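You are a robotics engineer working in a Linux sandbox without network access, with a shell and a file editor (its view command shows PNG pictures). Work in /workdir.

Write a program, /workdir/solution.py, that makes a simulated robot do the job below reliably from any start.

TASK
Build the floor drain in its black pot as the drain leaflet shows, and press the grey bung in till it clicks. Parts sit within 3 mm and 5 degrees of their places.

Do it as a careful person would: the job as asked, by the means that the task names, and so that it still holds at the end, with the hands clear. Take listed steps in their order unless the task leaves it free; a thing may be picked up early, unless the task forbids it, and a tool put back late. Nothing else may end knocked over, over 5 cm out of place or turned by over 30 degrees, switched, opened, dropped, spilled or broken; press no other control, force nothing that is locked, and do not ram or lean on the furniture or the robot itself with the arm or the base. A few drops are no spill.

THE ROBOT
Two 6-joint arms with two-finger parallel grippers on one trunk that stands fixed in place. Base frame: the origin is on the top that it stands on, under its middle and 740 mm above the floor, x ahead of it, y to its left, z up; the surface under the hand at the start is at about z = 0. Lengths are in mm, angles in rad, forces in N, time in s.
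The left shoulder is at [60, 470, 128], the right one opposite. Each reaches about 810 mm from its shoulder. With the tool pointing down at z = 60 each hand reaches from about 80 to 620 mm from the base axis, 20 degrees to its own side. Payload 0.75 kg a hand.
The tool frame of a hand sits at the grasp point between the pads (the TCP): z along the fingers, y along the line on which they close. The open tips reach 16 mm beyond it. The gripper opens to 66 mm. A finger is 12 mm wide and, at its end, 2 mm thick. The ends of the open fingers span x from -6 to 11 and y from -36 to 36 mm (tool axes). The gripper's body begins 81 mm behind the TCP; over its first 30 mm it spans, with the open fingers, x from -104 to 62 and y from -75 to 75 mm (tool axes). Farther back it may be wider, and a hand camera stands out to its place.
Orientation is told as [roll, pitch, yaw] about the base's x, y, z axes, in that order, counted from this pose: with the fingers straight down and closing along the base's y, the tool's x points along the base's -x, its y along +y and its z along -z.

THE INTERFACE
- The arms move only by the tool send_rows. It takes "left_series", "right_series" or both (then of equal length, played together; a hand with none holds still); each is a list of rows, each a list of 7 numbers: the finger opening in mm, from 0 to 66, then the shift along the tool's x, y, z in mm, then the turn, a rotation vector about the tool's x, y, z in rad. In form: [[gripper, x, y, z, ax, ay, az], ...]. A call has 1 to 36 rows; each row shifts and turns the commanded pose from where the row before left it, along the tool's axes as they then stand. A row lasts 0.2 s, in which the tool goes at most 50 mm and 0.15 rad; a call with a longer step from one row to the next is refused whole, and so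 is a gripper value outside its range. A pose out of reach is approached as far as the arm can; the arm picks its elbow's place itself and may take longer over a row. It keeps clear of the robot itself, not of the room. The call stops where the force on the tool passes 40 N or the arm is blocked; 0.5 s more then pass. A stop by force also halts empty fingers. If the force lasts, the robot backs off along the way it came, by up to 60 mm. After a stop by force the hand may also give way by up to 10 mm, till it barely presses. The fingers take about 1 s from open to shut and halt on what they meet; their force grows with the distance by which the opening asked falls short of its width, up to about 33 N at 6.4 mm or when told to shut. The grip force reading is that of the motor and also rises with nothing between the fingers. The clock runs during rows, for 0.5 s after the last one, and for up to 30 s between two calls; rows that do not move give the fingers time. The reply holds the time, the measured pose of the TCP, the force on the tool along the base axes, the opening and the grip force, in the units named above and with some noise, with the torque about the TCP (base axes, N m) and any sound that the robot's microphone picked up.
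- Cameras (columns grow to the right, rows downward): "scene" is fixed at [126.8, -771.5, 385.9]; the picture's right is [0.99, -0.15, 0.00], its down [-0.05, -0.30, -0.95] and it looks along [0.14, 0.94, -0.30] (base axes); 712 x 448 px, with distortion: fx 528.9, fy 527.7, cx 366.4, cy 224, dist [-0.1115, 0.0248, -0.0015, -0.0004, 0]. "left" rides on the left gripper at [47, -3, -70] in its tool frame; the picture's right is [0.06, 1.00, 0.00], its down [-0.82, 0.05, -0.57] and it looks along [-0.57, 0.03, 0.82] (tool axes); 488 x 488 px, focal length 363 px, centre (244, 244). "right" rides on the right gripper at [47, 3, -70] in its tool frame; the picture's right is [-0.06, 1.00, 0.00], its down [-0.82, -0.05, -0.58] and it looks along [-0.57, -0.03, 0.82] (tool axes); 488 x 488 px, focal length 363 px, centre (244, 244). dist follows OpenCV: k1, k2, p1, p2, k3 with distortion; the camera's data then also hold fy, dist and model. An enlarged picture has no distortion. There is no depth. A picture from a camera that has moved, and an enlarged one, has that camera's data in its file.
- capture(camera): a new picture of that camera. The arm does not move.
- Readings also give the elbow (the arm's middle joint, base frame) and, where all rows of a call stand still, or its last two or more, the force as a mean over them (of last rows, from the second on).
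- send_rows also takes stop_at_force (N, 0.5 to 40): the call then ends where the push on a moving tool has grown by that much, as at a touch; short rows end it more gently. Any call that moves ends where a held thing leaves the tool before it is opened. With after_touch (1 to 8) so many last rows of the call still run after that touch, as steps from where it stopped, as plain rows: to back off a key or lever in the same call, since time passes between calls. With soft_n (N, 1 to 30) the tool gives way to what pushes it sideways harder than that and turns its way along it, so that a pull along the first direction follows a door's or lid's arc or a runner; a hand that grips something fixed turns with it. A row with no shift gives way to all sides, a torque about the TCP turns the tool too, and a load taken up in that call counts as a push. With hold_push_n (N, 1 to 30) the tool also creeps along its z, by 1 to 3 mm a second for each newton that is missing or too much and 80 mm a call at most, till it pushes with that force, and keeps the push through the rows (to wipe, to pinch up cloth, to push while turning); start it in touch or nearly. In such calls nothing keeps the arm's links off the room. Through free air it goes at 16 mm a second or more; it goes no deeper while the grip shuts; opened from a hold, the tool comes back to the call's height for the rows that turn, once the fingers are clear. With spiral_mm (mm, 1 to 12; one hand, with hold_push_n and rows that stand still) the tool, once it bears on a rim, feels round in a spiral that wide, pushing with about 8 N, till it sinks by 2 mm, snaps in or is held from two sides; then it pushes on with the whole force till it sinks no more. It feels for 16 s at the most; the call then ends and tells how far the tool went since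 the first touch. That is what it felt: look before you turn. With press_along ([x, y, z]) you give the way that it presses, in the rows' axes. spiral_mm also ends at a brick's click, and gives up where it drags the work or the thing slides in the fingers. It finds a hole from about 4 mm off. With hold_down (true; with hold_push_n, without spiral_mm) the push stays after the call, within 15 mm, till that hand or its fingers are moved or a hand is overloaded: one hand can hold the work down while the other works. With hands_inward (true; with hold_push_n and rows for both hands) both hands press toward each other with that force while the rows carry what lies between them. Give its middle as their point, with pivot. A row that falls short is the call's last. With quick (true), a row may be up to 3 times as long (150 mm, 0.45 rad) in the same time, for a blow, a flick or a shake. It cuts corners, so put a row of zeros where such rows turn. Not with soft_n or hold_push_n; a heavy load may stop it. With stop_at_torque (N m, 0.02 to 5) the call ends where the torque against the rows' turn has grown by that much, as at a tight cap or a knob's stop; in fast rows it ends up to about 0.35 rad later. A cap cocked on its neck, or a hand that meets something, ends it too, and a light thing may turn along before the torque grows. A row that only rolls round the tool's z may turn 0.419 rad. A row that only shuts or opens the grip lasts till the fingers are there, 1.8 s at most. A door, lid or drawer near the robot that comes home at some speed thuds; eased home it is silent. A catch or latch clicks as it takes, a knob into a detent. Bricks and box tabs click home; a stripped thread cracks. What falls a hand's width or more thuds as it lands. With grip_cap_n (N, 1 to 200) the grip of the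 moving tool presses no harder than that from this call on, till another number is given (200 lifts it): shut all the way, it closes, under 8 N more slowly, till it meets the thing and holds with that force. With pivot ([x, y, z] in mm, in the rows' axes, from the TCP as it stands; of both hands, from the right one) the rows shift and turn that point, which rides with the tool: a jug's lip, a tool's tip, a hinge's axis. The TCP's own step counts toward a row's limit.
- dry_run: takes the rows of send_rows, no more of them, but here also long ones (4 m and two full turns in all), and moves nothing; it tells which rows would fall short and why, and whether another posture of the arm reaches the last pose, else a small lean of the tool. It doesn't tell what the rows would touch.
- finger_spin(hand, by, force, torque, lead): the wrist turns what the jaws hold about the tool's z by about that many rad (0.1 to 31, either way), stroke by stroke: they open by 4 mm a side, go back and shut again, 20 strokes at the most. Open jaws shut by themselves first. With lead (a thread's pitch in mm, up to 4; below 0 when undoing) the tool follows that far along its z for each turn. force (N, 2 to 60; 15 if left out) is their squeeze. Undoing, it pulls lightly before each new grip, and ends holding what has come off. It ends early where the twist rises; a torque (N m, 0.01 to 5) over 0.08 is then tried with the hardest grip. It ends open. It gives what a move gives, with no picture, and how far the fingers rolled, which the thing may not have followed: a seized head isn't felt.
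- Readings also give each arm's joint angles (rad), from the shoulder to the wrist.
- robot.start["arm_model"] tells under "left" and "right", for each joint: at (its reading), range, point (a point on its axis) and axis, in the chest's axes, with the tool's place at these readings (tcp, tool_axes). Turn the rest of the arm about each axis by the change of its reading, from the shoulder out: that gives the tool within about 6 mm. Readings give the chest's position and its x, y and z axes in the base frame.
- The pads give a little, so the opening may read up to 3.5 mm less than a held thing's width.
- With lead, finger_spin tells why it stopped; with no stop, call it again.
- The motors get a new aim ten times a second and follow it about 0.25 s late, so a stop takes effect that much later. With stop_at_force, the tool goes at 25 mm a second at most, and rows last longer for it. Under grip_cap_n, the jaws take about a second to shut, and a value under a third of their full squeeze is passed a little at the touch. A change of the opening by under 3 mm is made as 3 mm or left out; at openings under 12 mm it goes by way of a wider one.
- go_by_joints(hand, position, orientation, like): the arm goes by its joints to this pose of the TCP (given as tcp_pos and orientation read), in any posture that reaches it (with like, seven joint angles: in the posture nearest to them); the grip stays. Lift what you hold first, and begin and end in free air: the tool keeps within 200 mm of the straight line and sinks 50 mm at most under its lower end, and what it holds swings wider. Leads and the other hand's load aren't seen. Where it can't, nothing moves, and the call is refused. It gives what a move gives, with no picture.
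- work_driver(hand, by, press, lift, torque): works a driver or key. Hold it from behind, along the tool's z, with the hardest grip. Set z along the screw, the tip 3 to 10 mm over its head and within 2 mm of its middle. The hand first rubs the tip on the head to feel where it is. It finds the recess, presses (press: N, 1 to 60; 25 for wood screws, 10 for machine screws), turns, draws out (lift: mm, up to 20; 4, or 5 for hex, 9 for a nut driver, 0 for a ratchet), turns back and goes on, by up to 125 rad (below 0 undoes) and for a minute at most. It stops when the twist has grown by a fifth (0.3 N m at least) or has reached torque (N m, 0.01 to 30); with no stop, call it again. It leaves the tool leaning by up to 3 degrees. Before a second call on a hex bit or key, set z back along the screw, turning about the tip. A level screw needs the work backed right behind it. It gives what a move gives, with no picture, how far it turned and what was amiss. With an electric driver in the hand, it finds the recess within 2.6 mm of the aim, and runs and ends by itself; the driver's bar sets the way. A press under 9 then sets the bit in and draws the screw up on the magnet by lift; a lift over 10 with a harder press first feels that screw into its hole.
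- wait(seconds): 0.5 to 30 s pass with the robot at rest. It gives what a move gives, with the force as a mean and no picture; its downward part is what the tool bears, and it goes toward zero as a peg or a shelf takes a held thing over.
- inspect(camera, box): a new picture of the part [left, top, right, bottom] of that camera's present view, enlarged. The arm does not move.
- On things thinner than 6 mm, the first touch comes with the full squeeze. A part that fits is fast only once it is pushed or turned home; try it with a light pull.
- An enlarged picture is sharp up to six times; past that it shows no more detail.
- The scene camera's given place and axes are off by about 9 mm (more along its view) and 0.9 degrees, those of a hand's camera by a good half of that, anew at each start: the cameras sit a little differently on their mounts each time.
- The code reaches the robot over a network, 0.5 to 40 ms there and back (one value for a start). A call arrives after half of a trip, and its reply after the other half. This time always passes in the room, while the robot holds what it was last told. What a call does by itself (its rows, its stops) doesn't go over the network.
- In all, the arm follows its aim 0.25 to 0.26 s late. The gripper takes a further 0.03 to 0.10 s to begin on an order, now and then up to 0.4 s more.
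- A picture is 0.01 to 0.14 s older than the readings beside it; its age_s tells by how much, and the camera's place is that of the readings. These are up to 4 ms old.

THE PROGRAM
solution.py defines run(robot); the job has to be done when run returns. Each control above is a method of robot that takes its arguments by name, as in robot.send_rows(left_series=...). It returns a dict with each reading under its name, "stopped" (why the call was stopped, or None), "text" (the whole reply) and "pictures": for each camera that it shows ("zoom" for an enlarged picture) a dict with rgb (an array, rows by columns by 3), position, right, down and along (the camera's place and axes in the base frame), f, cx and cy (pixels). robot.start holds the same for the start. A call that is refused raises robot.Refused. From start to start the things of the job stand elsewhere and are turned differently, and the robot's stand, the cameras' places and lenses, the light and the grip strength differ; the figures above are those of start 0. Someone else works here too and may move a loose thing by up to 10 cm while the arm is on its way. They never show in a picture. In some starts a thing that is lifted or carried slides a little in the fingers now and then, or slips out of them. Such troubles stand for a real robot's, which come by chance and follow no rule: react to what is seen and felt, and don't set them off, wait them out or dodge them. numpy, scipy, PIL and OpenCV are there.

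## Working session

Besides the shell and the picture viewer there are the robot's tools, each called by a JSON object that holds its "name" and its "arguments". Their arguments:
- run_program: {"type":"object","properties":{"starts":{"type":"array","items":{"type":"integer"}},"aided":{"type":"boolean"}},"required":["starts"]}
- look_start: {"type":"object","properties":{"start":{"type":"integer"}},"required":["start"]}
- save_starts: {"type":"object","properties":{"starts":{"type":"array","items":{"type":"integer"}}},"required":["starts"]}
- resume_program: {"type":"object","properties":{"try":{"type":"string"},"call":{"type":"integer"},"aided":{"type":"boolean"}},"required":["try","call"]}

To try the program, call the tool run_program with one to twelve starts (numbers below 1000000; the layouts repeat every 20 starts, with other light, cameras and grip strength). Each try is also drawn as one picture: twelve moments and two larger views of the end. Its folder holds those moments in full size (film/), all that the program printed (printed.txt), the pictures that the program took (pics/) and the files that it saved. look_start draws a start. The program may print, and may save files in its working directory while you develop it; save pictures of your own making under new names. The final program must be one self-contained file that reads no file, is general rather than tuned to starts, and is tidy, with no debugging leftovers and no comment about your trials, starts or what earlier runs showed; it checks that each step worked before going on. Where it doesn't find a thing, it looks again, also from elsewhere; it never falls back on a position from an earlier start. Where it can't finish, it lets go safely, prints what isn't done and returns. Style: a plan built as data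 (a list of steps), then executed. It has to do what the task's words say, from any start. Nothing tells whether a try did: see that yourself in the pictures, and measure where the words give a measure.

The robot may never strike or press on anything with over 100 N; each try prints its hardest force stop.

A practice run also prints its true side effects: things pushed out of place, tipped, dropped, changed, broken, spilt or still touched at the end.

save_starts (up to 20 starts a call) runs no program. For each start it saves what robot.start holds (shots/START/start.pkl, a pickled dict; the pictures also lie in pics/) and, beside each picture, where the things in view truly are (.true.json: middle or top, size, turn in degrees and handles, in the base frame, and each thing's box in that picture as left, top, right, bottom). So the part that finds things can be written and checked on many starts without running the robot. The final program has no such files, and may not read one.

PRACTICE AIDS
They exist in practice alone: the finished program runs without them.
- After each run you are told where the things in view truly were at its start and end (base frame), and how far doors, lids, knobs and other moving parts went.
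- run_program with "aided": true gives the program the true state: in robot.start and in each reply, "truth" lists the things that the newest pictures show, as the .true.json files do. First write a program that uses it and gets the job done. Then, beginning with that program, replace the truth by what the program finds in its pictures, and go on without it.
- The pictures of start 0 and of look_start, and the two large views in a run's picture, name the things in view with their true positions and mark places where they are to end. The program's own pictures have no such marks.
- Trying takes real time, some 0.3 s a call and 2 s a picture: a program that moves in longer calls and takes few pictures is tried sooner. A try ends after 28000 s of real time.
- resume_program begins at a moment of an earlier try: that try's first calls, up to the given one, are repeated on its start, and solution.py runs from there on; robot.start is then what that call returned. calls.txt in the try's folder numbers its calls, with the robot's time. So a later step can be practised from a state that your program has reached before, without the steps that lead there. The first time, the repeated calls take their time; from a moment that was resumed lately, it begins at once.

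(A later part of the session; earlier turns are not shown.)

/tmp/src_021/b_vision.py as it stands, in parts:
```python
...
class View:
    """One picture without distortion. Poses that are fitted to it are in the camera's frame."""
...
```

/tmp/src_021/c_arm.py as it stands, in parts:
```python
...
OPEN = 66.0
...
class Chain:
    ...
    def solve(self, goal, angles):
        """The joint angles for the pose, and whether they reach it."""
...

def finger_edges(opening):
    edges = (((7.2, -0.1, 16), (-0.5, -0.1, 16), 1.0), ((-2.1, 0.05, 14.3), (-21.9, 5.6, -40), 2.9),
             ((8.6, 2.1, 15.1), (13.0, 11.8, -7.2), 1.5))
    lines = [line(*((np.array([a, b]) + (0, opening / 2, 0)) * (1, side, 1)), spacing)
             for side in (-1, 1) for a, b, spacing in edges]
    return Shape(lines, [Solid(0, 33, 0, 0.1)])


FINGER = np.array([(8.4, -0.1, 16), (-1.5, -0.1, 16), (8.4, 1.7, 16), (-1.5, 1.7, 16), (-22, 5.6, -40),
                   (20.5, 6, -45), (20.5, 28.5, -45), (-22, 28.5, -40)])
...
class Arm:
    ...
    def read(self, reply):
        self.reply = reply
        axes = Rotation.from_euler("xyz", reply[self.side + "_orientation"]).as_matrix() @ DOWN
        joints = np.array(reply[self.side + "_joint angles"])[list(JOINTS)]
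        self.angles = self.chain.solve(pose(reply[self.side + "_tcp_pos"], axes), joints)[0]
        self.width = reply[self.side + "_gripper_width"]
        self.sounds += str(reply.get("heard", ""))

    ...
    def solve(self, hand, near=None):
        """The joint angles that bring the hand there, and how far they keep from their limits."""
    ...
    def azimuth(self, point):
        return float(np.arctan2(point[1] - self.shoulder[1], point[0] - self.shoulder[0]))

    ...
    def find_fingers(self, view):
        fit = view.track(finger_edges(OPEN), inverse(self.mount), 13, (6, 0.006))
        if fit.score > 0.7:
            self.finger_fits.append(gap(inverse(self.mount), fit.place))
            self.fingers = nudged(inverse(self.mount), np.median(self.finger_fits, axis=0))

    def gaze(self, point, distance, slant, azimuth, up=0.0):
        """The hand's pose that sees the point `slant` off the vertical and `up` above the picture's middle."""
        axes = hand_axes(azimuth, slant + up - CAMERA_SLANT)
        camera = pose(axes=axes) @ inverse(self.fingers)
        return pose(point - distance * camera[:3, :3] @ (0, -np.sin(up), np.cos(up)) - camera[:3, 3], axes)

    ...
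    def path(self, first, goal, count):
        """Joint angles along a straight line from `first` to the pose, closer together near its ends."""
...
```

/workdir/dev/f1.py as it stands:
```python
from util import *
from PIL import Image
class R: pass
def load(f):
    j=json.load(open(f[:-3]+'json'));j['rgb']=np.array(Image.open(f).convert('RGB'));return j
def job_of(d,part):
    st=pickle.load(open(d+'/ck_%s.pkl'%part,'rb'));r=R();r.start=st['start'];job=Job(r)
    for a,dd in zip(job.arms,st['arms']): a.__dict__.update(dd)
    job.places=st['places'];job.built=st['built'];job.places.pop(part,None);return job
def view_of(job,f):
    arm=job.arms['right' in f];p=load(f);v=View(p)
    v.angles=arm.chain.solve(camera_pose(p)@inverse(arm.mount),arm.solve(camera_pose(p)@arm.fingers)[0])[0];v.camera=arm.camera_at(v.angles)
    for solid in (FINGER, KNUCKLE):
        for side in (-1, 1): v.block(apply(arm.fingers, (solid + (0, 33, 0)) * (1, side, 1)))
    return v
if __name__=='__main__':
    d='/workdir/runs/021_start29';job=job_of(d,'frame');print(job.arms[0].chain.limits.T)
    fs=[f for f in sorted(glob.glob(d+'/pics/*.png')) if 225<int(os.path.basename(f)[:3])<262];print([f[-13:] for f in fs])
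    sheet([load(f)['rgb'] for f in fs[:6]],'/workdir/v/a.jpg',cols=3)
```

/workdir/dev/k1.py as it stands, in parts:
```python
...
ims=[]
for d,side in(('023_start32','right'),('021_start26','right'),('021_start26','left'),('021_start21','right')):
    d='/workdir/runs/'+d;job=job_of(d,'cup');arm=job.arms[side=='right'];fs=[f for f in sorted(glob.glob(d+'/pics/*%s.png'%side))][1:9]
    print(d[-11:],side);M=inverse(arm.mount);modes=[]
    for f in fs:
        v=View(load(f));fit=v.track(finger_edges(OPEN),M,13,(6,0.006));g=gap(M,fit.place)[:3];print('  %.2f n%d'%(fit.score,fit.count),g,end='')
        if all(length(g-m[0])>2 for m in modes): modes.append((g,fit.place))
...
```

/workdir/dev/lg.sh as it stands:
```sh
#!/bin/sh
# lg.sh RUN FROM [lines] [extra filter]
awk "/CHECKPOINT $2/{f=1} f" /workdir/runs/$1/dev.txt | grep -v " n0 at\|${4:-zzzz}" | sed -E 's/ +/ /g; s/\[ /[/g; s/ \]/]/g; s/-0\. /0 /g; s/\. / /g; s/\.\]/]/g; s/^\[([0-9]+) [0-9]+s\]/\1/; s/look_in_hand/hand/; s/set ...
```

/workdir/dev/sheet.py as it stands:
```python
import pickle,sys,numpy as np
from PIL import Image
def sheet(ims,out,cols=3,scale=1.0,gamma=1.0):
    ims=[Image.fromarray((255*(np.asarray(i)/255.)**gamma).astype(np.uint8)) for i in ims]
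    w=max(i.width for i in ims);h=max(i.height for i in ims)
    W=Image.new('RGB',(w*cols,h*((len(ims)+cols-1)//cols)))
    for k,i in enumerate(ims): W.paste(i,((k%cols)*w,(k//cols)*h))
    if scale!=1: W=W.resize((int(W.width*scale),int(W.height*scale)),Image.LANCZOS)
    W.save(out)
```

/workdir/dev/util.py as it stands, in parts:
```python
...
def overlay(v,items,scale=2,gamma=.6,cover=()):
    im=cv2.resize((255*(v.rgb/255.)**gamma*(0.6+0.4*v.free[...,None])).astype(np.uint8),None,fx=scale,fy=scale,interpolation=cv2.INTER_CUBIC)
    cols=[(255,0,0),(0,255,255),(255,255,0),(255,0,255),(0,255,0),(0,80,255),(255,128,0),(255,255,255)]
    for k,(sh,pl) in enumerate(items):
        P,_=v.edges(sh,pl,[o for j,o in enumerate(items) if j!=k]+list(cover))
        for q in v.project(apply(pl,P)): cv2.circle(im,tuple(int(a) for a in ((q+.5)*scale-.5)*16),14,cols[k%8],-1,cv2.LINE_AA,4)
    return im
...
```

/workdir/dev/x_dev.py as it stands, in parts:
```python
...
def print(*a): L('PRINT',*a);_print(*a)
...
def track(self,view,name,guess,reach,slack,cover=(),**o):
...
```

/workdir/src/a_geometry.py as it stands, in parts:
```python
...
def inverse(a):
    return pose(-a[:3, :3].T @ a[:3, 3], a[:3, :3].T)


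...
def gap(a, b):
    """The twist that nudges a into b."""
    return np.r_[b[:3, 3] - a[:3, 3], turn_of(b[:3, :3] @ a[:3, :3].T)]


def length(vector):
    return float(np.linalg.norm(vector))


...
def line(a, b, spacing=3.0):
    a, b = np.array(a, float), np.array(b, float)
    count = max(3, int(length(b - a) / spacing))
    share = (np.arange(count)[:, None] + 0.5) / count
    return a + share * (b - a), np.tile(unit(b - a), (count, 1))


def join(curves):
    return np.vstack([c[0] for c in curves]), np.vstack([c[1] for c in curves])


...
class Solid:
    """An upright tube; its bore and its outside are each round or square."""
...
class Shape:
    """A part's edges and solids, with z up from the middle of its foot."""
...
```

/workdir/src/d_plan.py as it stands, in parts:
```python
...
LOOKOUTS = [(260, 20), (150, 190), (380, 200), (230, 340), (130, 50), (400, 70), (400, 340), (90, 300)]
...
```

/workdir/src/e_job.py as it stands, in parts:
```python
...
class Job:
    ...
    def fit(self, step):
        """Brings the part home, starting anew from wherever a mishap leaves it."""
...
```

```bash
cd /workdir/dev; cat util.py; cat > k2.py <<'E'
from f1 import *
def edges2(opening=66):
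    s=finger_edges(opening);s.solids=[Solid(33,33,0,0.1)];return s
ims=[]
for d,side in(('023_start32','right'),('021_start26','right'),('021_start26','left'),('021_start21','right')):
    d='/workdir/runs/'+d;job=job_of(d,'cup');arm=job.arms[side=='right'];fs=[f for f in sorted(glob.glob(d+'/pics/*%s.png'%side))][1:7]
    print(d[-11:],side,gap(inverse(arm.mount),arm.fingers)[:3]);M=inverse(arm.mount)
    for f in fs:
        v=View(load(f));fit=v.track(edges2(),M,13,(6,0.006));g=gap(M,fit.place)[:3];print('  %.2f n%d'%(fit.score,fit.count),g,end='')
    print()
    ims.append(overlay(v,[(edges2(),fit.place)],1.8,.5)[250:760])
sheet(ims,'/workdir/v/a.jpg',cols=2)
E
python k2.py
```

```text
import sys,pickle,glob,json,time,os
import numpy as np,cv2
np.set_printoptions(linewidth=200,suppress=True,precision=2)
sys.path.insert(0,'/workdir/dev')
from sheet import sheet
for _f in sorted(glob.glob('/workdir/src/[a-w]_*.py')): exec(compile(open(_f).read(),_f,'exec'))
def campose(p):
    u,_,v=np.linalg.svd(np.array([p['right'],p['down'],p['along']]).T);return pose(p['position'],u@v)
def toolpose(r,h): return pose(r[h+'_tcp_pos'],Rotation.from_euler('xyz',r[h+'_orientation']).as_matrix()@DOWN)
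def overlay(v,items,scale=2,gamma=.6,cover=()):
    im=cv2.resize((255*(v.rgb/255.)**gamma*(0.6+0.4*v.free[...,None])).astype(np.uint8),None,fx=scale,fy=scale,interpolation=cv2.INTER_CUBIC)
    cols=[(255,0,0),(0,255,255),(255,255,0),(255,0,255),(0,255,0),(0,80,255),(255,128,0),(255,255,255)]
    for k,(sh,pl) in enumerate(items):
        P,_=v.edges(sh,pl,[o for j,o in enumerate(items) if j!=k]+list(cover))
        for q in v.project(apply(pl,P)): cv2.circle(im,tuple(int(a) for a in ((q+.5)*scale-.5)*16),14,cols[k%8],-1,cv2.LINE_AA,4)
    return im
NAMES={'drain pot':'pot','trap cup':'cup','rubber collar':'collar','square frame':'frame','dip tube':'tube','hair basket':'basket','steel grate':'grate','hose bung':'bung'}
def truth_places(things):
    out={}
    for t in things:
        if t['name'] in NAMES:
            n=NAMES[t['name']];c=np.array(t['centre'],float);c[2]=t['foot_top_z'][0] if t['tilt']==0 else c[2]-SHAPES[n].height/2
            a=np.radians(t['yaw']+90)
            if n=='pot': c[:2]-=19*np.array([np.cos(a),np.sin(a)])
            out[n]=pose(c)@spin(a)
    return out
023_start32 right [1.43 0.78 0.02]
  0.91 n86 [-1.53 -1.88  9.6 ]  0.93 n86 [-1.57 -1.87  9.59]  0.89 n86 [-1.55 -1.95  9.65]  0.92 n86 [-1.57 -1.89  9.55]  0.92 n86 [-1.57 -1.85  9.54]  0.94 n86 [-1.54 -1.9   9.68]
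021_start26 right [ -5.26  -0.1  -10.54]
  0.94 n75 [ -5.24  -0.03 -10.72]  0.95 n75 [ -5.25  -0.01 -10.77]  0.93 n75 [ -5.26  -0.03 -10.76]  0.96 n75 [ -5.28  -0.01 -10.8 ]  0.97 n75 [ -5.29  -0.   -10.79]  0.98 n75 [ -5.27  -0.01 -10.77]
021_start26 left [-3.46 -1.32  5.87]
  0.96 n86 [-3.36 -1.28  5.72]  0.96 n86 [-3.4  -1.29  5.75]  0.94 n86 [-3.45 -1.26  5.72]  0.87 n86 [-3.45 -1.3   5.76]  0.91 n86 [-3.43 -1.3   5.78]  0.97 n86 [-3.41 -1.34  5.86]
021_start21 right [-2.69 -4.46 16.14]
  0.98 n86 [-2.63 -4.41 16.05]  0.96 n86 [-2.66 -4.45 16.09]  0.96 n86 [-2.67 -4.44 16.09]  0.99 n86 [-2.66 -4.44 16.08]  0.98 n86 [-2.66 -4.43 16.07]  0.96 n86 [-2.67 -4.45 16.11]
```

View /workdir/v/a.jpg

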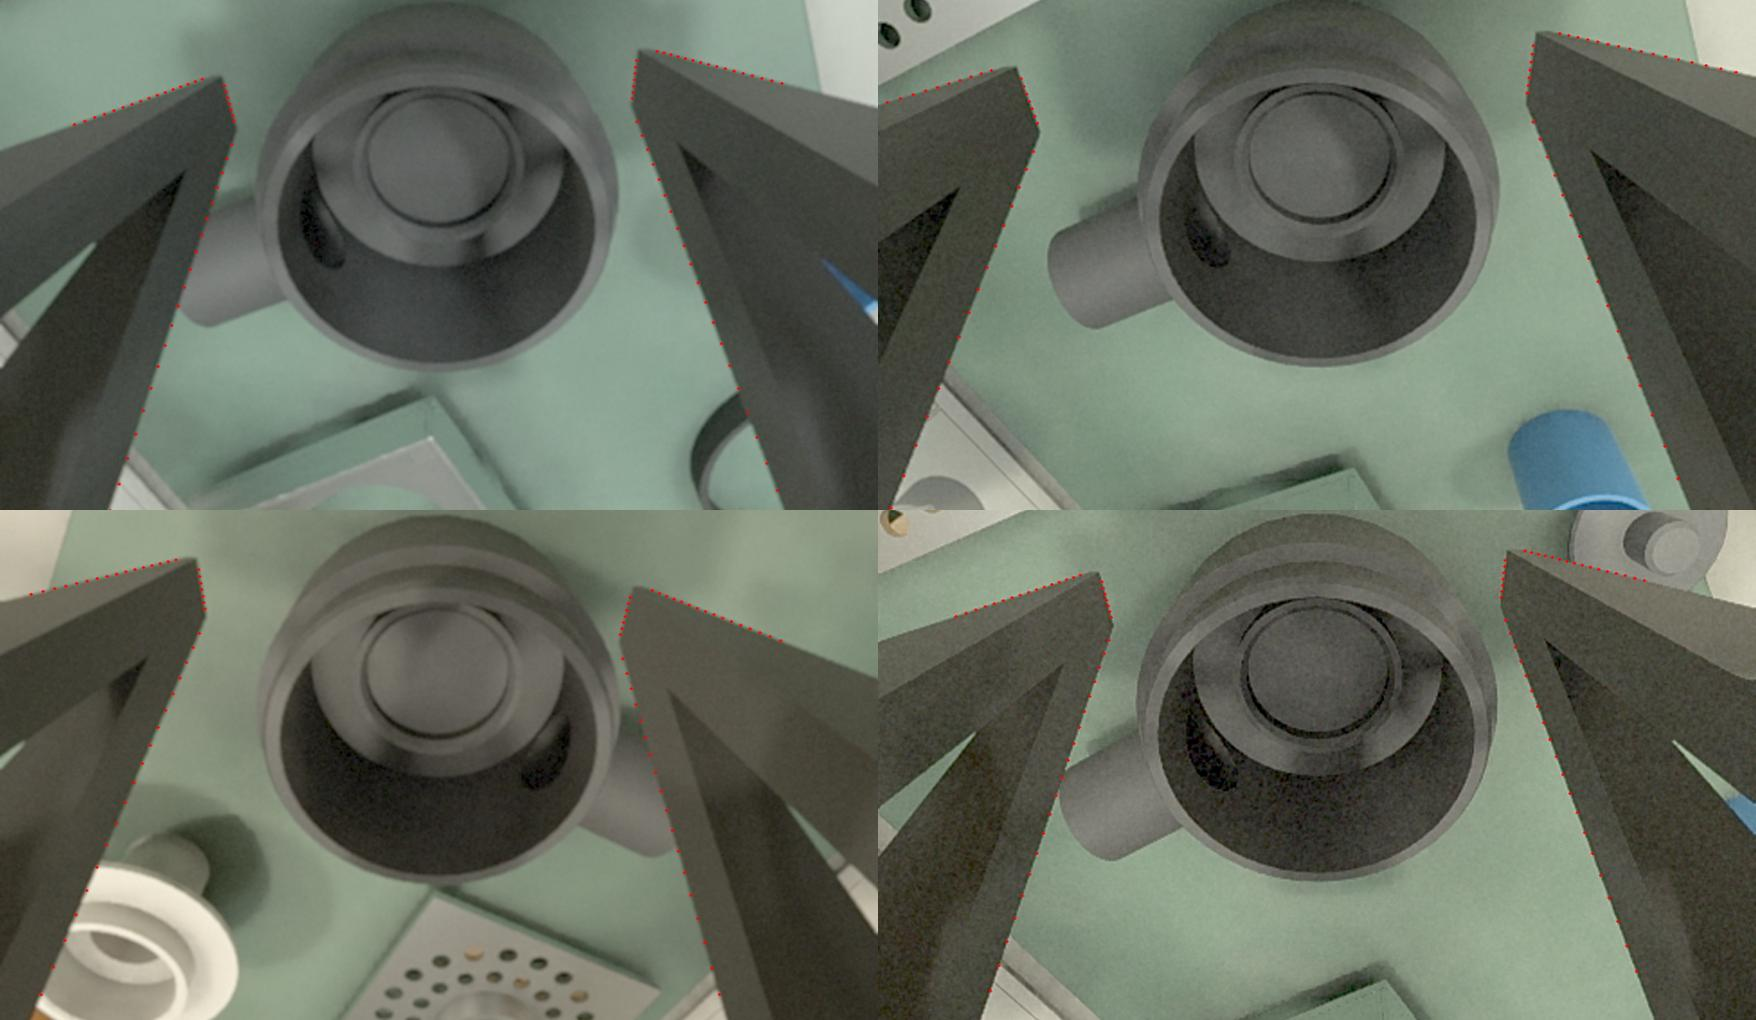

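```bash
cd /workdir; python - <<'E'
import re
p='src/c_arm.py';s=open(p).read()
a=s.index('def finger_edges(opening):');b=s.index('FINGER = np.array')
s=s[:a]+'''FINGER_OUTLINE = [((7.2, -0.1, 16), (-0.5, -0.1, 16), 1.0), ((-2.1, 0.05, 14.3), (-21.9, 5.6, -40), 2.9),
                  ((8.6, 2.1, 15.1), (13.0, 11.8, -7.2), 1.5)]
OPEN_FINGERS = Shape([line(*((np.array([a, b]) + (0, OPEN / 2, 0)) * (1, side, 1)), spacing)
                      for side in (-1, 1) for a, b, spacing in FINGER_OUTLINE],
                     [Solid(OPEN / 2, OPEN / 2, 0, 16)])  # a tube without a wall: it hides nothing
'''+s[b:]
s=s.replace("view.track(finger_edges(OPEN), inverse(self.mount), 13, (6, 0.006))","view.track(OPEN_FINGERS, inverse(self.mount), 17, (8, 0.006))")
open(p,'w').write(s)
E
cd dev; cat > k3.py <<'E'
from f1 import *
from multiprocessing import Pool
def one(d):
    out=[]
    try: job=job_of(d,'cup')
    except Exception as e: return []
    for side in('left','right'):
        arm=job.arms[side=='right'];fs=[f for f in sorted(glob.glob(d+'/pics/*%s.png'%side))][1:7];M=inverse(arm.mount)
        G=[];S=[]
        for f in fs:
            v=View(load(f));fit=v.track(OPEN_FINGERS,M,17,(8,0.006));G.append(gap(M,fit.place)[:3]);S.append(fit.score)
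        if not G: continue
        G=np.array(G);m=np.median(G,0);dev=np.linalg.norm(G-m,axis=1)
        out.append('%s %s med %s old-new %s minscore %.2f maxdev %.1f %s'%(d[-11:],side[0],m.round(1),(gap(M,arm.fingers)[:3]-m).round(1),min(S),dev.max(),'' if dev.max()<1 else str(np.c_[dev,S].round(2).tolist())))
    return out
ds=[d for d in sorted(glob.glob('/workdir/runs/0[12]*_start*')) if os.path.exists(d+'/ck_cup.pkl') and int(d.split('/')[-1][:3])>=15]
with Pool(2) as p:
    for o in p.imap(one,ds):
        for l in o: print(l)
E
time python k3.py > /tmp/k3.txt; awk '{print}' /tmp/k3.txt | sed -E 's/ +/ /g' | cut -c1-170 | head -90
```

```text
/015_start0 l med [ 1.5 -4.2 -0.8] old-new [-0. -0. 0.1] minscore 0.96 maxdev 0.0 
/015_start0 r med [4.2 0.1 4.3] old-new [-0. -0. 0.1] minscore 0.96 maxdev 0.0 
/015_start1 l med [ 3.2 4. -2.7] old-new [ 0. -0. 0.] minscore 0.96 maxdev 0.0 
/015_start1 r med [-3.2 -0.5 0.5] old-new [ 0. -0.1 0.2] minscore 0.95 maxdev 0.1 
015_start10 l med [-5.6 -2.5 -8.6] old-new [-0. -0. 0.1] minscore 0.92 maxdev 0.0 
015_start10 r med [ 3.4 1. -6.1] old-new [-0.1 -0. -0. ] minscore 0.95 maxdev 0.0 
/015_start2 l med [ 3.3 5.1 -15.1] old-new [-0. -0. 0.1] minscore 0.64 maxdev 4.1 [[4.08, 0.64], [0.0, 0.99], [0.03, 0.97], [0.01, 0.98], [0.01, 0.94], [0.01, 0.98]]
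/015_start2 r med [ 1.1 -1.4 7. ] old-new [-0. -0. 0.1] minscore 0.95 maxdev 0.1 
/015_start3 l med [-2.5 0.4 -0.8] old-new [-0.1 -0. 0. ] minscore 0.88 maxdev 0.2 
/015_start3 r med [-6.8 -4.4 0.3] old-new [-0.1 0.1 -0.2] minscore 0.95 maxdev 0.0 
/015_start5 l med [-2.2 1.4 3.4] old-new [ 0. 0. -0.] minscore 0.86 maxdev 0.1 
/015_start5 r med [ 0.3 -2. -0.6] old-new [-0.1 -0. 0.1] minscore 0.91 maxdev 0.1 
/015_start7 l med [ 2.9 1.1 -4.5] old-new [ 0. 0.1 -0.1] minscore 0.90 maxdev 0.1 
/015_start7 r med [ 1.3 1.2 -2.5] old-new [-0.1 -0. 0. ] minscore 0.90 maxdev 0.0 
/015_start8 l med [ 2.2 -4.6 -1.7] old-new [-0. -0.1 0.2] minscore 0.95 maxdev 0.1 
/015_start8 r med [2.6 1.1 3.9] old-new [ 0. -0. 0.1] minscore 0.96 maxdev 0.1 
016_start11 l med [-2.5 -0.6 -0.9] old-new [ 0. 0. -0.] minscore 0.92 maxdev 0.1 
016_start11 r med [-6.7 -0.3 12. ] old-new [-0. 0. -0.1] minscore 0.96 maxdev 0.0 
016_start12 l med [4.2 8.3 3.1] old-new [ 0.1 0.1 -0.3] minscore 0.85 maxdev 0.1 
016_start12 r med [-1.2 7.1 9.5] old-new [-0. -0. 0.1] minscore 0.96 maxdev 0.1 
016_start13 l med [-2.2 -1.1 0.6] old-new [ 0. -0. 0.1] minscore 0.97 maxdev 0.0 
016_start13 r med [-5.2 -2.8 -8.4] old-new [-0. -0.1 0.2] minscore 0.93 maxdev 0.0 
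/016_start3 l med [-2.5 0.4 -0.8] old-new [-0.1 -0. 0. ] minscore 0.88 maxdev 0.2 
/016_start3 r med [-6.8 -4.4 0.3] old-new [-0.1 0.1 -0.2] minscore 0.95 maxdev 0.0 
/016_start4 l med [-1.1 -0.3 -4.9] old-new [ 0. -0. -0.] minscore 0.94 maxdev 0.0 
/016_start4 r med [ -0.2 -0.5 -10.8] old-new [-0.1 0.1 -0.2] minscore 0.85 maxdev 0.1 
/016_start5 l med [-2.2 1.4 3.4] old-new [ 0.1 0. -0. ] minscore 0.86 maxdev 0.1 
/016_start5 r med [ 0.3 -2. -0.6] old-new [-0.1 -0. 0.1] minscore 0.92 maxdev 0.1 
/016_start6 l med [ 2.2 -5.1 -4.7] old-new [ 0. 0. -0.] minscore 0.94 maxdev 0.0 
/016_start6 r med [-1.1 2.7 3.9] old-new [-0. -0.1 0.2] minscore 0.96 maxdev 0.0 
/016_start9 l med [ 2.8 1.5 -3.1] old-new [ 0. -0. 0.1] minscore 0.93 maxdev 0.1 
/016_start9 r med [-2. -2.6 3.8] old-new [ 0. -0. 0.1] minscore 0.96 maxdev 0.1 
017_start14 l med [ 0.3 1.4 -0.8] old-new [-0. 0. -0.1] minscore 0.92 maxdev 0.1 
017_start14 r med [ 4.5 -1.9 16.1] old-new [-0.1 0. -0. ] minscore 0.92 maxdev 0.1 
017_start15 l med [-1.1 1.2 0.9] old-new [ 0.1 0. -0.1] minscore 0.89 maxdev 0.0 
017_start15 r med [-2.1 -5.2 -4.4] old-new [-0.2 -0.2 0.5] minscore 0.83 maxdev 0.2 
017_start16 l med [ 0.5 1.5 -6.1] old-new [-0. -0.1 0.1] minscore 0.93 maxdev 0.1 
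017_start16 r med [ 2. -2.8 6.1] old-new [-0.1 -0. 0.1] minscore 0.92 maxdev 0.1 
017_start17 l med [-5.2 -1. 5.2] old-new [ 0. -0. 0.1] minscore 0.95 maxdev 0.0 
017_start17 r med [-8.5 5.9 -3.6] old-new [-0.1 -0.1 0.2] minscore 0.93 maxdev 0.1 
017_start18 l med [1.1 8.8 0.3] old-new [ 0.2 0.1 -0.3] minscore 0.81 maxdev 0.2 
017_start18 r med [-0.9 0.3 -6.4] old-new [-0. -0. 0.] minscore 0.75 maxdev 3.5 [[3.46, 0.75], [0.01, 0.96], [0.01, 0.94], [0.02, 0.96], [0.01, 0.97], [0.02, 0.96]]
017_start19 l med [ 0.4 -5. -2.9] old-new [ 0.1 -0.1 0.3] minscore 0.89 maxdev 0.0 
017_start19 r med [ 1. -2.6 3.5] old-new [-0.1 -0. 0.2] minscore 0.89 maxdev 0.1 
017_start27 l med [ 3.1 5. -3.6] old-new [-0. 0. -0.] minscore 0.93 maxdev 0.1 
017_start27 r med [-3.5 0. -0.3] old-new [ 0. 0. -0.1] minscore 0.93 maxdev 0.1 
017_start30 l med [-2.3 3.8 12.1] old-new [ 0.2 0. -0. ] minscore 0.77 maxdev 0.1 
017_start30 r med [ 0.3 3.3 -2.3] old-new [-0. -0. 0.1] minscore 0.96 maxdev 0.0 
017_start31 l med [-1.5 -8.4 8.1] old-new [-0. -0. 0.] minscore 0.88 maxdev 0.1 
017_start31 r med [-1.3 2.2 -3.4] old-new [ 0. -0.1 0.1] minscore 0.94 maxdev 0.1 
019_start14 l med [ 0.3 1.4 -0.8] old-new [-0. 0. -0.1] minscore 0.93 maxdev 0.1 
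019_start14 r med [ 4.5 -1.9 16.1] old-new [-0.1 0. -0.1] minscore 0.92 maxdev 0.2 
019_start17 l med [-5.2 -1. 5.2] old-new [ 0. -0. 0.1] minscore 0.96 maxdev 0.0 
019_start17 r med [-8.5 5.9 -3.6] old-new [-0.1 -0.1 0.2] minscore 0.94 maxdev 0.0 
019_start19 l med [ 0.4 -5. -3. ] old-new [ 0.1 -0.1 0.3] minscore 0.90 maxdev 0.1 
019_start19 r med [ 1.1 -2.6 3.5] old-new [-0.1 -0. 0.2] minscore 0.88 maxdev 0.1 
019_start28 l med [-5.4 -0.7 -1. ] old-new [ 0. 0.1 -0.2] minscore 0.86 maxdev 0.1 
019_start28 r med [ 0.7 -2.8 -2.4] old-new [-0. 0. -0.] minscore 0.91 maxdev 0.1 
019_start30 l med [-2.3 3.8 12.2] old-new [ 0.2 0. -0. ] minscore 0.77 maxdev 0.1 
019_start30 r med [ 0.3 3.3 -2.3] old-new [-0. -0. 0.1] minscore 0.94 maxdev 0.0 
019_start43 l med [-3. -4.2 2.9] old-new [-0. -0. 0.] minscore 0.96 maxdev 0.0 
019_start43 r med [-1.3 0.1 -0.3] old-new [-0. -0. 0.] minscore 0.92 maxdev 0.2 
021_start20 l med [ 2.4 -3.5 14.6] old-new [ 0. 0. -0.] minscore 0.92 maxdev 0.1 
021_start20 r med [-3.2 4.2 -8.7] old-new [-0. 0. -0.] minscore 0.93 maxdev 0.1 
021_start21 l med [1.9 1.4 2.5] old-new [ 0. 0. -0.1] minscore 0.93 maxdev 0.1 
021_start21 r med [-2.7 -4.4 16.1] old-new [-0. -0. 0.] minscore 0.96 maxdev 0.1 
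021_start22 l med [ 3.1 0.1 -7.1] old-new [ 0. -0.1 0.1] minscore 0.92 maxdev 0.1 
021_start22 r med [ 3.1 -2.8 -7.3] old-new [-0.1 0. 0. ] minscore 0.90 maxdev 0.0 
021_start23 l med [-0.2 -0. 1.6] old-new [ 0. -0. 0.1] minscore 0.94 maxdev 0.1 
021_start23 r med [-3.8 2. 8. ] old-new [-0. -0. 0.] minscore 0.96 maxdev 0.1 
021_start24 l med [-0.4 -7.6 -7.3] old-new [ 0. -0.1 0.1] minscore 0.95 maxdev 0.1 
021_start24 r med [-2.9 2.5 -5.6] old-new [ 0. -0. 0.1] minscore 0.94 maxdev 0.0 
021_start25 l med [2.3 4.8 8.7] old-new [ 0. 0. -0.] minscore 0.94 maxdev 0.1 
021_start25 r med [-2.4 0.3 -6.9] old-new [-0. -0. 0.1] minscore 0.96 maxdev 0.0 
021_start26 l med [-3.4 -1.3 5.7] old-new [-0. -0. 0.1] minscore 0.87 maxdev 0.1 
021_start26 r med [ -5.3 -0. -10.8] old-new [ 0. -0.1 0.2] minscore 0.92 maxdev 0.0 
021_start29 l med [-0.1 6.3 0.4] old-new [-0. 0.1 -0.2] minscore 0.89 maxdev 0.1 
021_start29 r med [-4.8 -5.7 -6.9] old-new [-0. -0. 0.] minscore 0.92 maxdev 0.0 
023_start32 l med [-3.8 2.3 -3.5] old-new [ 0. -0. 0.] minscore 0.85 maxdev 0.1 
023_start32 r med [-1.6 -1.9 9.6] old-new [ 3. 2.7 -9.6] minscore 0.89 maxdev 0.1 
023_start33 l med [ 0.8 -4.4 -1.8] old-new [ 0. 0. -0.] minscore 0.96 maxdev 0.1 
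023_start33 r med [-5. -0.7 3.5] old-new [-0. -0.1 0.2] minscore 0.97 maxdev 0.0 
023_start34 l med [-4.4 -2.5 7. ] old-new [ 0.1 -0.1 0.2] minscore 0.83 maxdev 0.1 
023_start34 r med [-0.5 3.3 4.1] old-new [-0. 0.1 -0.1] minscore 0.94 maxdev 0.1 
023_start35 l med [-0.3 -5.4 3.1] old-new [ 0.1 -0. 0.1] minscore 0.93 maxdev 0.1 
023_start35 r med [-1.7 1.2 3.5] old-new [ 0. 0. -0.1] minscore 0.94 maxdev 0.1 
023_start36 l med [-1.2 2.7 0. ] old-new [0.1 0. 0. ] minscore 0.91 maxdev 0.1 
023_start36 r med [ 1.6 1.5 -2.5] old-new [-0. -0. 0.1] minscore 0.97 maxdev 0.0 
023_start37 l med [ 1.2 1.9 -4.3] old-new [ 0. -0. 0.1] minscore 0.93 maxdev 0.0 
023_start37 r med [-1. 4.1 -9.9] old-new [-0. -0. 0.] minscore 0.93 maxdev 0.0 
real	0m29.421s
user	0m54.802s
sys	0m1.684s
```

```bash
cd /workdir; sh dev/lg.sh 023_start36 tube 70 'settle\|rub\|cand'
```

```text
246 CHECKPOINT tube real 544
249 STEP tube right lean 0.00
252 see pick tube 0.86 n513 at [249.2 -136.3 10.2] tilt 0.1 yaw 0.0 moved [0.7 -1.4 -0.8 -0.2 -0.1 0] T[255, -135, 40] f10.0 y-90.0 t0
255 see pick tube 0.89 n475 at [249.5 -136.6 10.5] tilt 0.2 yaw 0.0 moved [0.3 -0.3 0.3 -0.1 0 0] T[255, -135, 40] f10.0 y-90.0 t0
256 fing (66,) w 66.0 moved [-0.3 -0.2 -0.5 -0.1 0.1 -0] F [0.1, 0.1, 2.8]
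259 move right [251.2 -133.6 78] [-0.5 0.6 -1.3 0 -0.1 -0] F [0.2, -0.3, 2.5]
262 fing (0, 200) w 53.2 moved [0.4 0 0.6 0.1 -0.1 0.1] F [0.0, 0.2, 0.0]
264 see hand tube 0.84 n425 at [249.5 -136.8 56.1] tilt 0.5 yaw -0.4 moved [0.4 0.7 1 0.1 0.3 -0] T[255, -135, 85] f55.0 y-90.0 t0
267 fing (66,) w 66.0 moved [-0.1 0.5 0.3 0 0 -0] F [-3.0, -5.1, -1.4]
269 DROP tube 97 mm before the axis T[357, -91, 47] f3.0 y-139.0 t161
269 PRINT The tube: dropped on purpose.
281 see confirm tube 0.09 n496 at [356.5 -48.5 81.6] tilt 42.8 yaw -1.8 moved [-7.5 -15.9 5.7 0.7 -0.5 -0.6] T[357, -91, 47] f3.0 y-139.0 t161
284 see look_at_seat tube 0.15 n339 at [303.2 -5.7 25.2] tilt 12.2 yaw 7.4 moved [0.6 -5.4 -5.9 1.5 -12.1 7] T[357, -91, 47] f3.0 y-139.0 t161
334 see confirm tube 0.43 n516 at [528.8 -160.4 -0.9] tilt 5.1 yaw -4.2 moved [-1.8 10.2 2.4 -0.5 -0.1 0] T[357, -91, 47] f3.0 y-139.0 t161
337 PRINT The tube: it is nowhere to be seen.
338 blocked right [49.7 -496.8 223.4]
343 blocked right [9.5 -454.7 233.9]
349 blocked right [272.4 -26.1 154]
350 blocked right [267.4 -35.4 149.5]
351 blocked right [262.8 -44.2 143.7]
352 blocked right [258.4 -52.3 136.6]
353 blocked right [254.6 -59.6 128.5]
354 blocked right [287.6 -31.4 154]
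355 blocked right [287.9 -41.9 149.5]
356 blocked right [288.2 -51.9 143.7]
357 blocked right [288.5 -61.1 136.6]
358 blocked right [288.8 -69.4 128.5]
359 blocked right [261.7 -14.5 154]
360 blocked right [252.6 -20.3 149.5]
361 blocked right [244.1 -25.8 143.7]
362 blocked right [236.2 -30.9 136.6]
363 blocked right [229.1 -35.4 128.5]
364 blocked right [303.5 -29.1 154]
365 blocked right [309 -38.3 149.5]
366 blocked right [314.2 -46.9 143.7]
367 blocked right [319.1 -54.9 136.6]
368 blocked right [323.4 -62.2 128.5]
369 blocked right [258.1 0.6 154]
370 blocked right [247.2 -0.4 149.5]
371 blocked right [236.9 -1.3 143.7]
372 blocked right [227.4 -2.2 136.6]
373 blocked right [218.8 -3 128.5]
374 text right hand out of reach, approached as far as the arm can: row 20 (row 20: joint 1 at its end (1 is at the shoulder); short by 7.0 mm and 0.105 rad) {'
374 PRINT The tube: the arm fell short.
375 blocked right [116.5 -444.3 233.9]
376 blocked right [115.2 -489 233.9]
377 blocked right [272.4 -26.1 154]
378 blocked right [267.4 -35.4 149.5]
379 blocked right [262.8 -44.2 143.7]
380 blocked right [258.4 -52.3 136.6]
381 blocked right [254.6 -59.6 128.5]
382 blocked right [287.6 -31.4 154]
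383 blocked right [287.9 -41.9 149.5]
384 blocked right [288.2 -51.9 143.7]
385 blocked right [288.5 -61.1 136.6]
386 blocked right [288.8 -69.4 128.5]
387 blocked right [261.7 -14.5 154]
388 blocked right [252.6 -20.3 149.5]
389 blocked right [244.1 -25.8 143.7]
390 blocked right [236.2 -30.9 136.6]
391 blocked right [229.1 -35.4 128.5]
392 blocked right [303.5 -29.1 154]
393 blocked right [309 -38.3 149.5]
394 blocked right [314.2 -46.9 143.7]
395 blocked right [319.1 -54.9 136.6]
396 blocked right [323.4 -62.2 128.5]
397 blocked right [258.1 0.6 154]
398 blocked right [247.2 -0.4 149.5]
399 blocked right [236.9 -1.3 143.7]
400 blocked right [227.4 -2.2 136.6]
```

```bash
cd /workdir; sed -n '335,376p' runs/023_start36/calls.txt | cut -c1-150 | head -20; cd dev; cat > k4.py <<'E'
from f1 import *
job=job_of('/workdir/runs/023_start36','tube')
for arm in job.arms:
    c=arm.chain;print(c.points,c.axes,c.tool[:3,3],c.limits.T,c.zero)
    for x,y in LOOKOUTS:
        p=np.array([x,y*np.sign(arm.shoulder[1]),10.]);o=[]
        for e in (0,.12,.24,.36,.48):
            g=arm.gaze(p,360,.35+e,arm.azimuth(p));q,r=arm.solve(g);w=g[:3,3]-g[:3,2]*200
            o.append('%4.0f/%4.0f r%5.2f q0%5.2f'%(length((g[:3,3]-arm.shoulder)[:2]),length((w-arm.shoulder)[:2]),r,q[0]))
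        print((x,y),' | '.join(o))
E
python k4.py; grep -n "^\[33[4-9]\|^\[34[0-9]" ../runs/023_start36/dev.txt | cut -c1-170 | head -30
```

```text
335 572.4 s dry_run
336 578.6 s send_rows
337 578.6 s capture
338 580.2 s dry_run
339 580.2 s dry_run
340 588.0 s send_rows
341 591.0 s send_rows
342 591.0 s capture
343 591.8 s dry_run
344 591.8 s dry_run
345 599.7 s send_rows
346 607.5 s send_rows
347 612.2 s send_rows
348 612.2 s capture
349 625.9 s dry_run
350 626.0 s dry_run
351 626.0 s dry_run
352 626.1 s dry_run
353 626.2 s dry_run
354 626.2 s dry_run
[[ 60.  469.9  80. ]
 [ 60.  469.9 128. ]
 [156.3 285.6 352.4]
 [245.3 115.5 408.3]
 [289.8  30.4 436.2]
 [288.9  31.7 331.5]] [[ 0.    0.   -1.  ]
 [ 0.89  0.46  0.  ]
 [ 0.89  0.46  0.  ]
 [-0.44  0.85 -0.28]
 [ 0.89  0.46 -0.  ]
 [ 0.01 -0.01  1.  ]] [288.1  32.8 236.5] [[-3.05 -1.82  0.03 -3.05 -1.83 -3.05]
 [ 3.05  1.22  3.11  3.05  2.2   3.05]] [1.09 0.55 0.74 0.   1.87 1.09]
(260, 20)  399/ 450 r 0.09 q0 1.19 |  369/ 397 r 0.33 q0 1.19 |  340/ 344 r 0.55 q0 1.20 |  314/ 294 r 0.75 q0 1.21 |  290/ 247 r 0.69 q0 1.21
(150, 190)  201/ 252 r 0.23 q0 1.32 |  171/ 198 r 0.34 q0 1.33 |  142/ 146 r 0.43 q0 1.36 |  116/  96 r 0.47 q0 1.40 |   92/  49 r 0.33 q0 1.52
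(380, 200)  325/ 377 r 0.21 q0 0.74 |  295/ 323 r 0.39 q0 0.75 |  266/ 270 r 0.55 q0 0.76 |  240/ 220 r 0.71 q0 0.77 |  216/ 173 r 0.51 q0 0.78
(230, 340)  121/ 172 r 0.16 q0 0.74 |   91/ 119 r 0.21 q0 0.77 |   63/  67 r 0.25 q0 0.85 |   37/  20 r 0.26 q0 1.31 |   17/  34 r-0.47 q0 3.42
(130, 50)  332/ 384 r 0.20 q0 1.45 |  302/ 330 r 0.39 q0 1.45 |  274/ 278 r 0.56 q0 1.46 |  247/ 227 r 0.72 q0 1.47 |  224/ 180 r 0.53 q0 1.49
(400, 70)  431/ 483 r-0.02 q0 0.90 |  401/ 429 r 0.29 q0 0.91 |  373/ 377 r 0.53 q0 0.91 |  346/ 326 r 0.74 q0 0.91 |  323/ 279 r 0.79 q0 0.92
(400, 340)  271/ 322 r 0.24 q0 0.41 |  240/ 268 r 0.39 q0 0.42 |  212/ 216 r 0.52 q0 0.43 |  186/ 166 r 0.58 q0 0.45 |  162/ 118 r 0.41 q0 0.48
(90, 300)   80/ 131 r 0.09 q0 1.50 |   50/  77 r 0.12 q0 1.57 |   24/  27 r 0.14 q0 1.87 |   14/  29 r 0.10 q0-2.20 |   32/  75 r-0.20 q0-1.91
[[  60.  -470.1   80. ]
 [  60.  -470.1  128. ]
 [ 107.7 -441.   428.7]
 [ 277.4 -337.7  451.6]
 [ 362.3 -286.1  463. ]
 [ 361.3 -286.5  358.2]] [[ 0.    0.    1.  ]
 [-0.52  0.85  0.  ]
 [-0.52  0.85  0.  ]
 [ 0.85  0.52  0.11]
 [-0.52  0.85  0.  ]
 [-0.01 -0.   -1.  ]] [ 360.5 -286.9  263.2] [[-3.05 -1.82  0.03 -3.05 -1.83 -3.05]
 [ 3.05  1.22  3.11  3.05  2.2   3.05]] [ 0.55 -0.01  1.47  0.    1.7   0.55]
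(260, 20)  397/ 448 r 0.05 q0 1.16 |  366/ 394 r 0.29 q0 1.16 |  338/ 342 r 0.51 q0 1.17 |  311/ 291 r 0.71 q0 1.17 |  288/ 244 r 0.69 q0 1.18
(150, 190)  199/ 250 r 0.18 q0 1.29 |  168/ 196 r 0.29 q0 1.30 |  140/ 144 r 0.38 q0 1.32 |  113/  94 r 0.46 q0 1.37 |   90/  47 r 0.34 q0 1.50
(380, 200)  323/ 375 r 0.16 q0 0.71 |  293/ 321 r 0.34 q0 0.72 |  264/ 268 r 0.51 q0 0.72 |  238/ 218 r 0.67 q0 0.74 |  214/ 170 r 0.51 q0 0.75
(230, 340)  119/ 170 r 0.11 q0 0.70 |   89/ 116 r 0.16 q0 0.74 |   60/  64 r 0.20 q0 0.83 |   35/  17 r 0.20 q0 1.39 |   15/  37 r-0.47 q0 3.42
(130, 50)  330/ 382 r 0.16 q0 1.42 |  300/ 328 r 0.34 q0 1.42 |  271/ 275 r 0.51 q0 1.43 |  245/ 225 r 0.68 q0 1.44 |  221/ 177 r 0.53 q0 1.45
(400, 70)  429/ 481 r-0.05 q0 0.87 |  399/ 427 r 0.25 q0 0.87 |  370/ 374 r 0.48 q0 0.88 |  344/ 324 r 0.70 q0 0.88 |  320/ 277 r 0.79 q0 0.89
(400, 340)  268/ 320 r 0.20 q0 0.38 |  238/ 266 r 0.34 q0 0.39 |  209/ 213 r 0.47 q0 0.40 |  183/ 163 r 0.59 q0 0.42 |  159/ 116 r 0.41 q0 0.45
(90, 300)   78/ 129 r 0.04 q0 1.47 |   48/  75 r 0.07 q0 1.54 |   21/  25 r 0.09 q0 1.89 |   14/  31 r 0.08 q0-2.19 |   34/  77 r-0.18 q0-1.93
163:[334 572s]   see confirm tube 0.43 n516 at [ 528.8 -160.4   -0.9] tilt 5.1 yaw -4.2 moved [-1.8 10.2  2.4 -0.5 -0.1  0. ] T[357, -91, 47] f3.0 y-139.0 t161
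164:[337 579s] PRINT The tube: it is nowhere to be seen.
165:[338 579s]   blocked right [  49.7 -496.8  223.4]
166:[343 591s]   blocked right [   9.5 -454.7  233.9]
167:[348 612s]   cand tube 0.51 n336 [  49.2 -454.6   69.5] False [12.8  5.4  1.7 24.7] T[357, -91, 47] f3.0 y-139.0 t161
168:[348 612s]   cand tube 0.54 n381 [  92.  -446.2   50.3] True [143.3   2.2   0.7  26. ] T[357, -91, 47] f3.0 y-139.0 t161
169:[348 612s]   cand tube 0.54 n382 [ 113.8 -441.    30.1] False [12.7  5.1  1.9 25.9] T[357, -91, 47] f3.0 y-139.0 t161
170:[348 612s]   cand tube 0.56 n397 [ 132.2 -393.4   -2.7] False [14.3  5.3  2.   9. ] T[357, -91, 47] f3.0 y-139.0 t161
171:[349 612s]   blocked right [272.4 -26.1 154. ]
```

```bash
cd /workdir; grep -l "no longer where" runs/0[12]*/dev.txt | head -20; grep -h "PRINT" runs/01[5-9]*/dev.txt runs/02[0-2]*/dev.txt | sed -E 's/^\[[0-9]+ [0-9]+s\] //' | sort | uniq -c | sort -rn | head -30; ls runs/021_start20; cat dev/ends.py; cat dev/stats.py
```

```text
runs/014_start5/dev.txt
runs/015_start2/dev.txt
runs/015_start5/dev.txt
runs/016_start13/dev.txt
runs/017_start17/dev.txt
runs/017_start31/dev.txt
runs/019_start14/dev.txt
runs/019_start28/dev.txt
runs/021_start20/dev.txt
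runs/021_start21/dev.txt
runs/021_start25/dev.txt
runs/021_start29/dev.txt
runs/023_start33/dev.txt
     29 PRINT The drain is built and its bung has clicked in.
      8 PRINT The grate: it does not go in.
      7 PRINT The cup: a move was refused (row 1 steps farther than a row can; nothing moved).
      7 PRINT The bung: the camera can't get to it.
      5 PRINT The frame: it is nowhere to be seen.
      4 PRINT grate: it is no longer where it was seen
      4 PRINT The bung: it is no longer where it was seen.
      3 PRINT collar: it is nowhere to be seen
      3 PRINT The cup: it is no longer where it was seen.
      2 PRINT frame: it is no longer where it was seen
      2 PRINT The grate: it is not home.
      2 PRINT The frame: it is no longer where it was seen.
      2 PRINT The basket: it is not in the fingers.
      2 PRINT The arm could not be parked: a move was refused (row 1 steps farther than a row can; nothing moved).
      2 PRINT Not fitted: cup, collar, frame, tube, basket, grate, bung
      2 PRINT Giving up: a move was refused (row 1 steps farther than a row can; nothing moved).
      1 PRINT tube: stopped in row 10 (right hand): the held thing left the tool; the commanded pose is now the measured one
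      1 PRINT grate: stopped in row 9 (right hand): the held thing left the tool; the commanded pose is now the measured one
      1 PRINT grate: stopped in row 8 (right hand): the held thing left the tool; the commanded pose is now the measured one
      1 PRINT collar: it sits badly in the fingers
      1 PRINT The tube: stopped in row 7 (right hand): the held thing left the tool; the commanded pose is now the measured one.
      1 PRINT The tube: stopped in row 6 (right hand): the held thing left the tool; the commanded pose is now the measured one.
      1 PRINT The grate: stopped in row 9 (right hand): the held thing left the tool; the commanded pose is now the measured one.
      1 PRINT The grate: stopped in row 8 (right hand): the held thing left the tool; the commanded pose is now the measured one.
      1 PRINT The frame: stopped in row 7 (left hand): the held thing left the tool; the commanded pose is now the measured one.
      1 PRINT The frame: stopped in row 11 (left hand): the held thing left the tool; the commanded pose is now the measured one.
      1 PRINT The frame: stopped in row 10 (left hand): the held thing left the tool; the commanded pose is now the measured one.
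      1 PRINT The collar: it is not home.
      1 PRINT Not fitted: grate, bung
      1 PRINT Not fitted: frame, tube, basket, grate, bung
calls.txt
ck_basket.pkl
ck_bung.pkl
ck_collar.pkl
ck_cup.pkl
ck_frame.pkl
ck_grate.pkl
ck_tube.pkl
dev.txt
film
film.png
pics
printed.txt
shots.pkl
solution.py
import sys;sys.path.insert(0,'/workdir/dev')
from util import *
for d in sorted(sum([glob.glob('/workdir/runs/'+a) for a in sys.argv[1:]],[])):
    if not os.path.exists(d+'/shots.pkl'): continue
    S=[s for s in pickle.load(open(d+'/shots.pkl','rb')) if s['who']!='lead' and s['truth']]
    po=[s for s in S if s['name']=='pot']
    if not po: continue
    ax=np.array(po[-1]['truth']['centre'][:2])-(19,0);o=''
    for n in('cup','collar','frame','tube','basket','grate','bung'):
        q=[s for s in S if s['name']==n and s['who']=='look_at_seat']
        if q:
            t=q[-1]['truth'];o+=' %s %2d,%2d z%d t%d'%(n[:3],*(t['centre'][:2]-ax),t['centre'][2],t['tilt'])
            if n in('frame','grate'): o+=' y%d'%((t['yaw']+45)%90-45)
            if n=='bung': o+=' (%.1f)'%(57.3*tilt(q[-1]['place']))
    print(d[-11:].replace('_start',':'),o)
import sys,glob,re,collections,numpy as np
np.set_printoptions(linewidth=200,suppress=True,precision=2)
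S=collections.defaultdict(list);H=collections.defaultdict(list);RB=collections.defaultdict(list);P=[]
for d in sorted(sum([glob.glob('/workdir/runs/'+a) for a in sys.argv[1:]],[])):
    part=None;pot=[]
    for l in open(d+'/dev.txt'):
        m=re.search(r'see (\w+) (\w+) ([\d.]+) n(\d+)',l)
        if m and int(m[4]): S[m[1],m[2]].append(float(m[3]))
        m=re.search(r' pot ([\d.]+)$',l)
        if m: pot.append(float(m[1]))
        m=re.search(r'STEP (\w+)',l)
        if m: part=m[1];RB[part].append(0)
        if '  rub ' in l: RB[part][-1]+=1
        m=re.search(r'HOME (\w+) True \[(.*)\] tilt (\S+) yaw (\S+)',l)
        if m: H[m[1]].append([*map(float,m[2].split()),float(m[3]),float(m[4])])
    P.append((min(pot),np.median(pot),sum(p>0.62 for p in pot)))
print('pot',np.array(P).T)
for w in('confirm','pick','look_in_hand','look_at_seat'):
    print(w,' '.join('%s %.2f/%.2f'%(k[1],min(v),np.median(v)) for k,v in S.items() if k[0]==w))
for k,v in H.items():
    a=np.array(v);print('%-7s'%k,'xy max %.1f'%np.linalg.norm(a[:,:2],axis=1).max(),'z %.1f..%.1f'%(a[:,2].min(),a[:,2].max()),'tilt %.1f'%a[:,3].max(),'yaw %.1f'%np.abs(a[:,4]).max() if k in('frame','grate') else '','rubs',np.bincount(RB[k]))
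```

```bash
cd /workdir/dev; cat > k5.py <<'E'
from util import *
for d in sorted(glob.glob('/workdir/runs/0[12]*_start*')):
    if int(d.split('/')[-1][:3])<15 or not os.path.exists(d+'/shots.pkl'): continue
    S=[s for s in pickle.load(open(d+'/shots.pkl','rb')) if s['who']!='lead' and s['truth']]
    po=np.array([s['truth']['centre'][:2]+[s['truth']['yaw']] for s in S if s['name']=='pot'])
    if len(po): print(d[-11:].replace('_start',':'),po[0],np.ptp(po,axis=0),end=' | ')
E
python k5.py | sed -E 's/ +/ /g; s/\. / /g; s/\.\]/]/g'; python - <<'E'
import json,glob
t=json.load(open(glob.glob('/workdir/shots/0/pics/*scene.true.json')[0]))
for x in (t if isinstance(t,list) else t.get('things',t)): print(str(x)[:260])
E
```

```text
{'name': 'trap cup', 'centre': [303.0, 187.0, 33.0], 'size': [48.0, 48.0, 45.0], 'yaw': -16.0, 'tilt': 0, 'foot_top_z': [10.0, 55.0], 'box': [363, 233, 387, 262]}
{'name': 'rubber collar', 'centre': [194.0, 256.0, 18.0], 'size': [107.0, 107.0, 16.0], 'yaw': 12.0, 'tilt': 0, 'foot_top_z': [10.0, 26.0], 'box': [291, 234, 343, 259]}
{'name': 'square frame', 'centre': [420.0, 200.0, 28.0], 'size': [124.0, 124.0, 36.0], 'yaw': -90.0, 'tilt': 0, 'foot_top_z': [10.0, 46.0], 'box': [394, 227, 470, 263]}
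{'name': 'dip tube', 'centre': [255.0, -135.0, 40.0], 'size': [84.0, 84.0, 59.0], 'yaw': -90.0, 'tilt': 0, 'foot_top_z': [10.0, 69.0], 'box': [352, 295, 413, 347]}
{'name': 'hair basket', 'centre': [245.0, -260.0, 19.0], 'size': [47.0, 47.0, 18.0], 'yaw': -90.0, 'tilt': 0, 'foot_top_z': [10.0, 28.0], 'box': [373, 373, 413, 405]}
{'name': 'steel grate', 'centre': [415.0, -145.0, 26.0], 'size': [117.0, 117.0, 16.0], 'yaw': -90.0, 'tilt': 0, 'foot_top_z': [18.0, 34.0], 'box': [441, 307, 549, 356]}
{'name': 'hose bung', 'centre': [317.0, -263.0, 25.0], 'size': [48.0, 48.0, 30.0], 'yaw': 27.0, 'tilt': 0, 'foot_top_z': [10.0, 40.0], 'box': [433, 366, 473, 398]}
{'name': 'drain pot', 'centre': [329.0, 0.0, 40.0], 'size': [108.0, 146.0, 60.0], 'yaw': -90.0, 'tilt': 0, 'foot_top_z': [10.0, 70.0], 'box': [366, 254, 457, 311]}
{'name': 'drain board', 'centre': [340.0, 0.0, 13.0], 'size': [660.0, 320.0, 26.0], 'yaw': -90.0, 'tilt': 0, 'foot_top_z': [0.0, 26.0], 'box': [309, 234, 619, 444]}
{'name': 'drain leaflet', 'centre': [610.0, 0.0, 133.0], 'size': [420.0, 193.0, 265.0], 'yaw': -90.0, 'tilt': 0, 'foot_top_z': [0.0, 265.0], 'box': [471, 126, 703, 361]}
{'name': 'microfibre cloth', 'centre': [409.0, -483.0, 20.0], 'corners': [[322.0, -452.0, 11.0], [406.0, -581.0, 31.0], [506.0, -443.0, 31.0], [468.0, -360.0, 17.0]], 'top_z': 56.0, 'own_corners': [[382.0, -383.0, 3.0], [389.0, -523.0, 2.0], [377.0, -576.0, 27Traceback (most recent call last):
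  File "/workdir/dev/k5.py", line 4, in <module>
    S=[s for s in pickle.load(open(d+'/shots.pkl','rb')) if s['who']!='lead' and s['truth']]
                                                                                 ~^^^^^^^^^
KeyError: 'truth'
```

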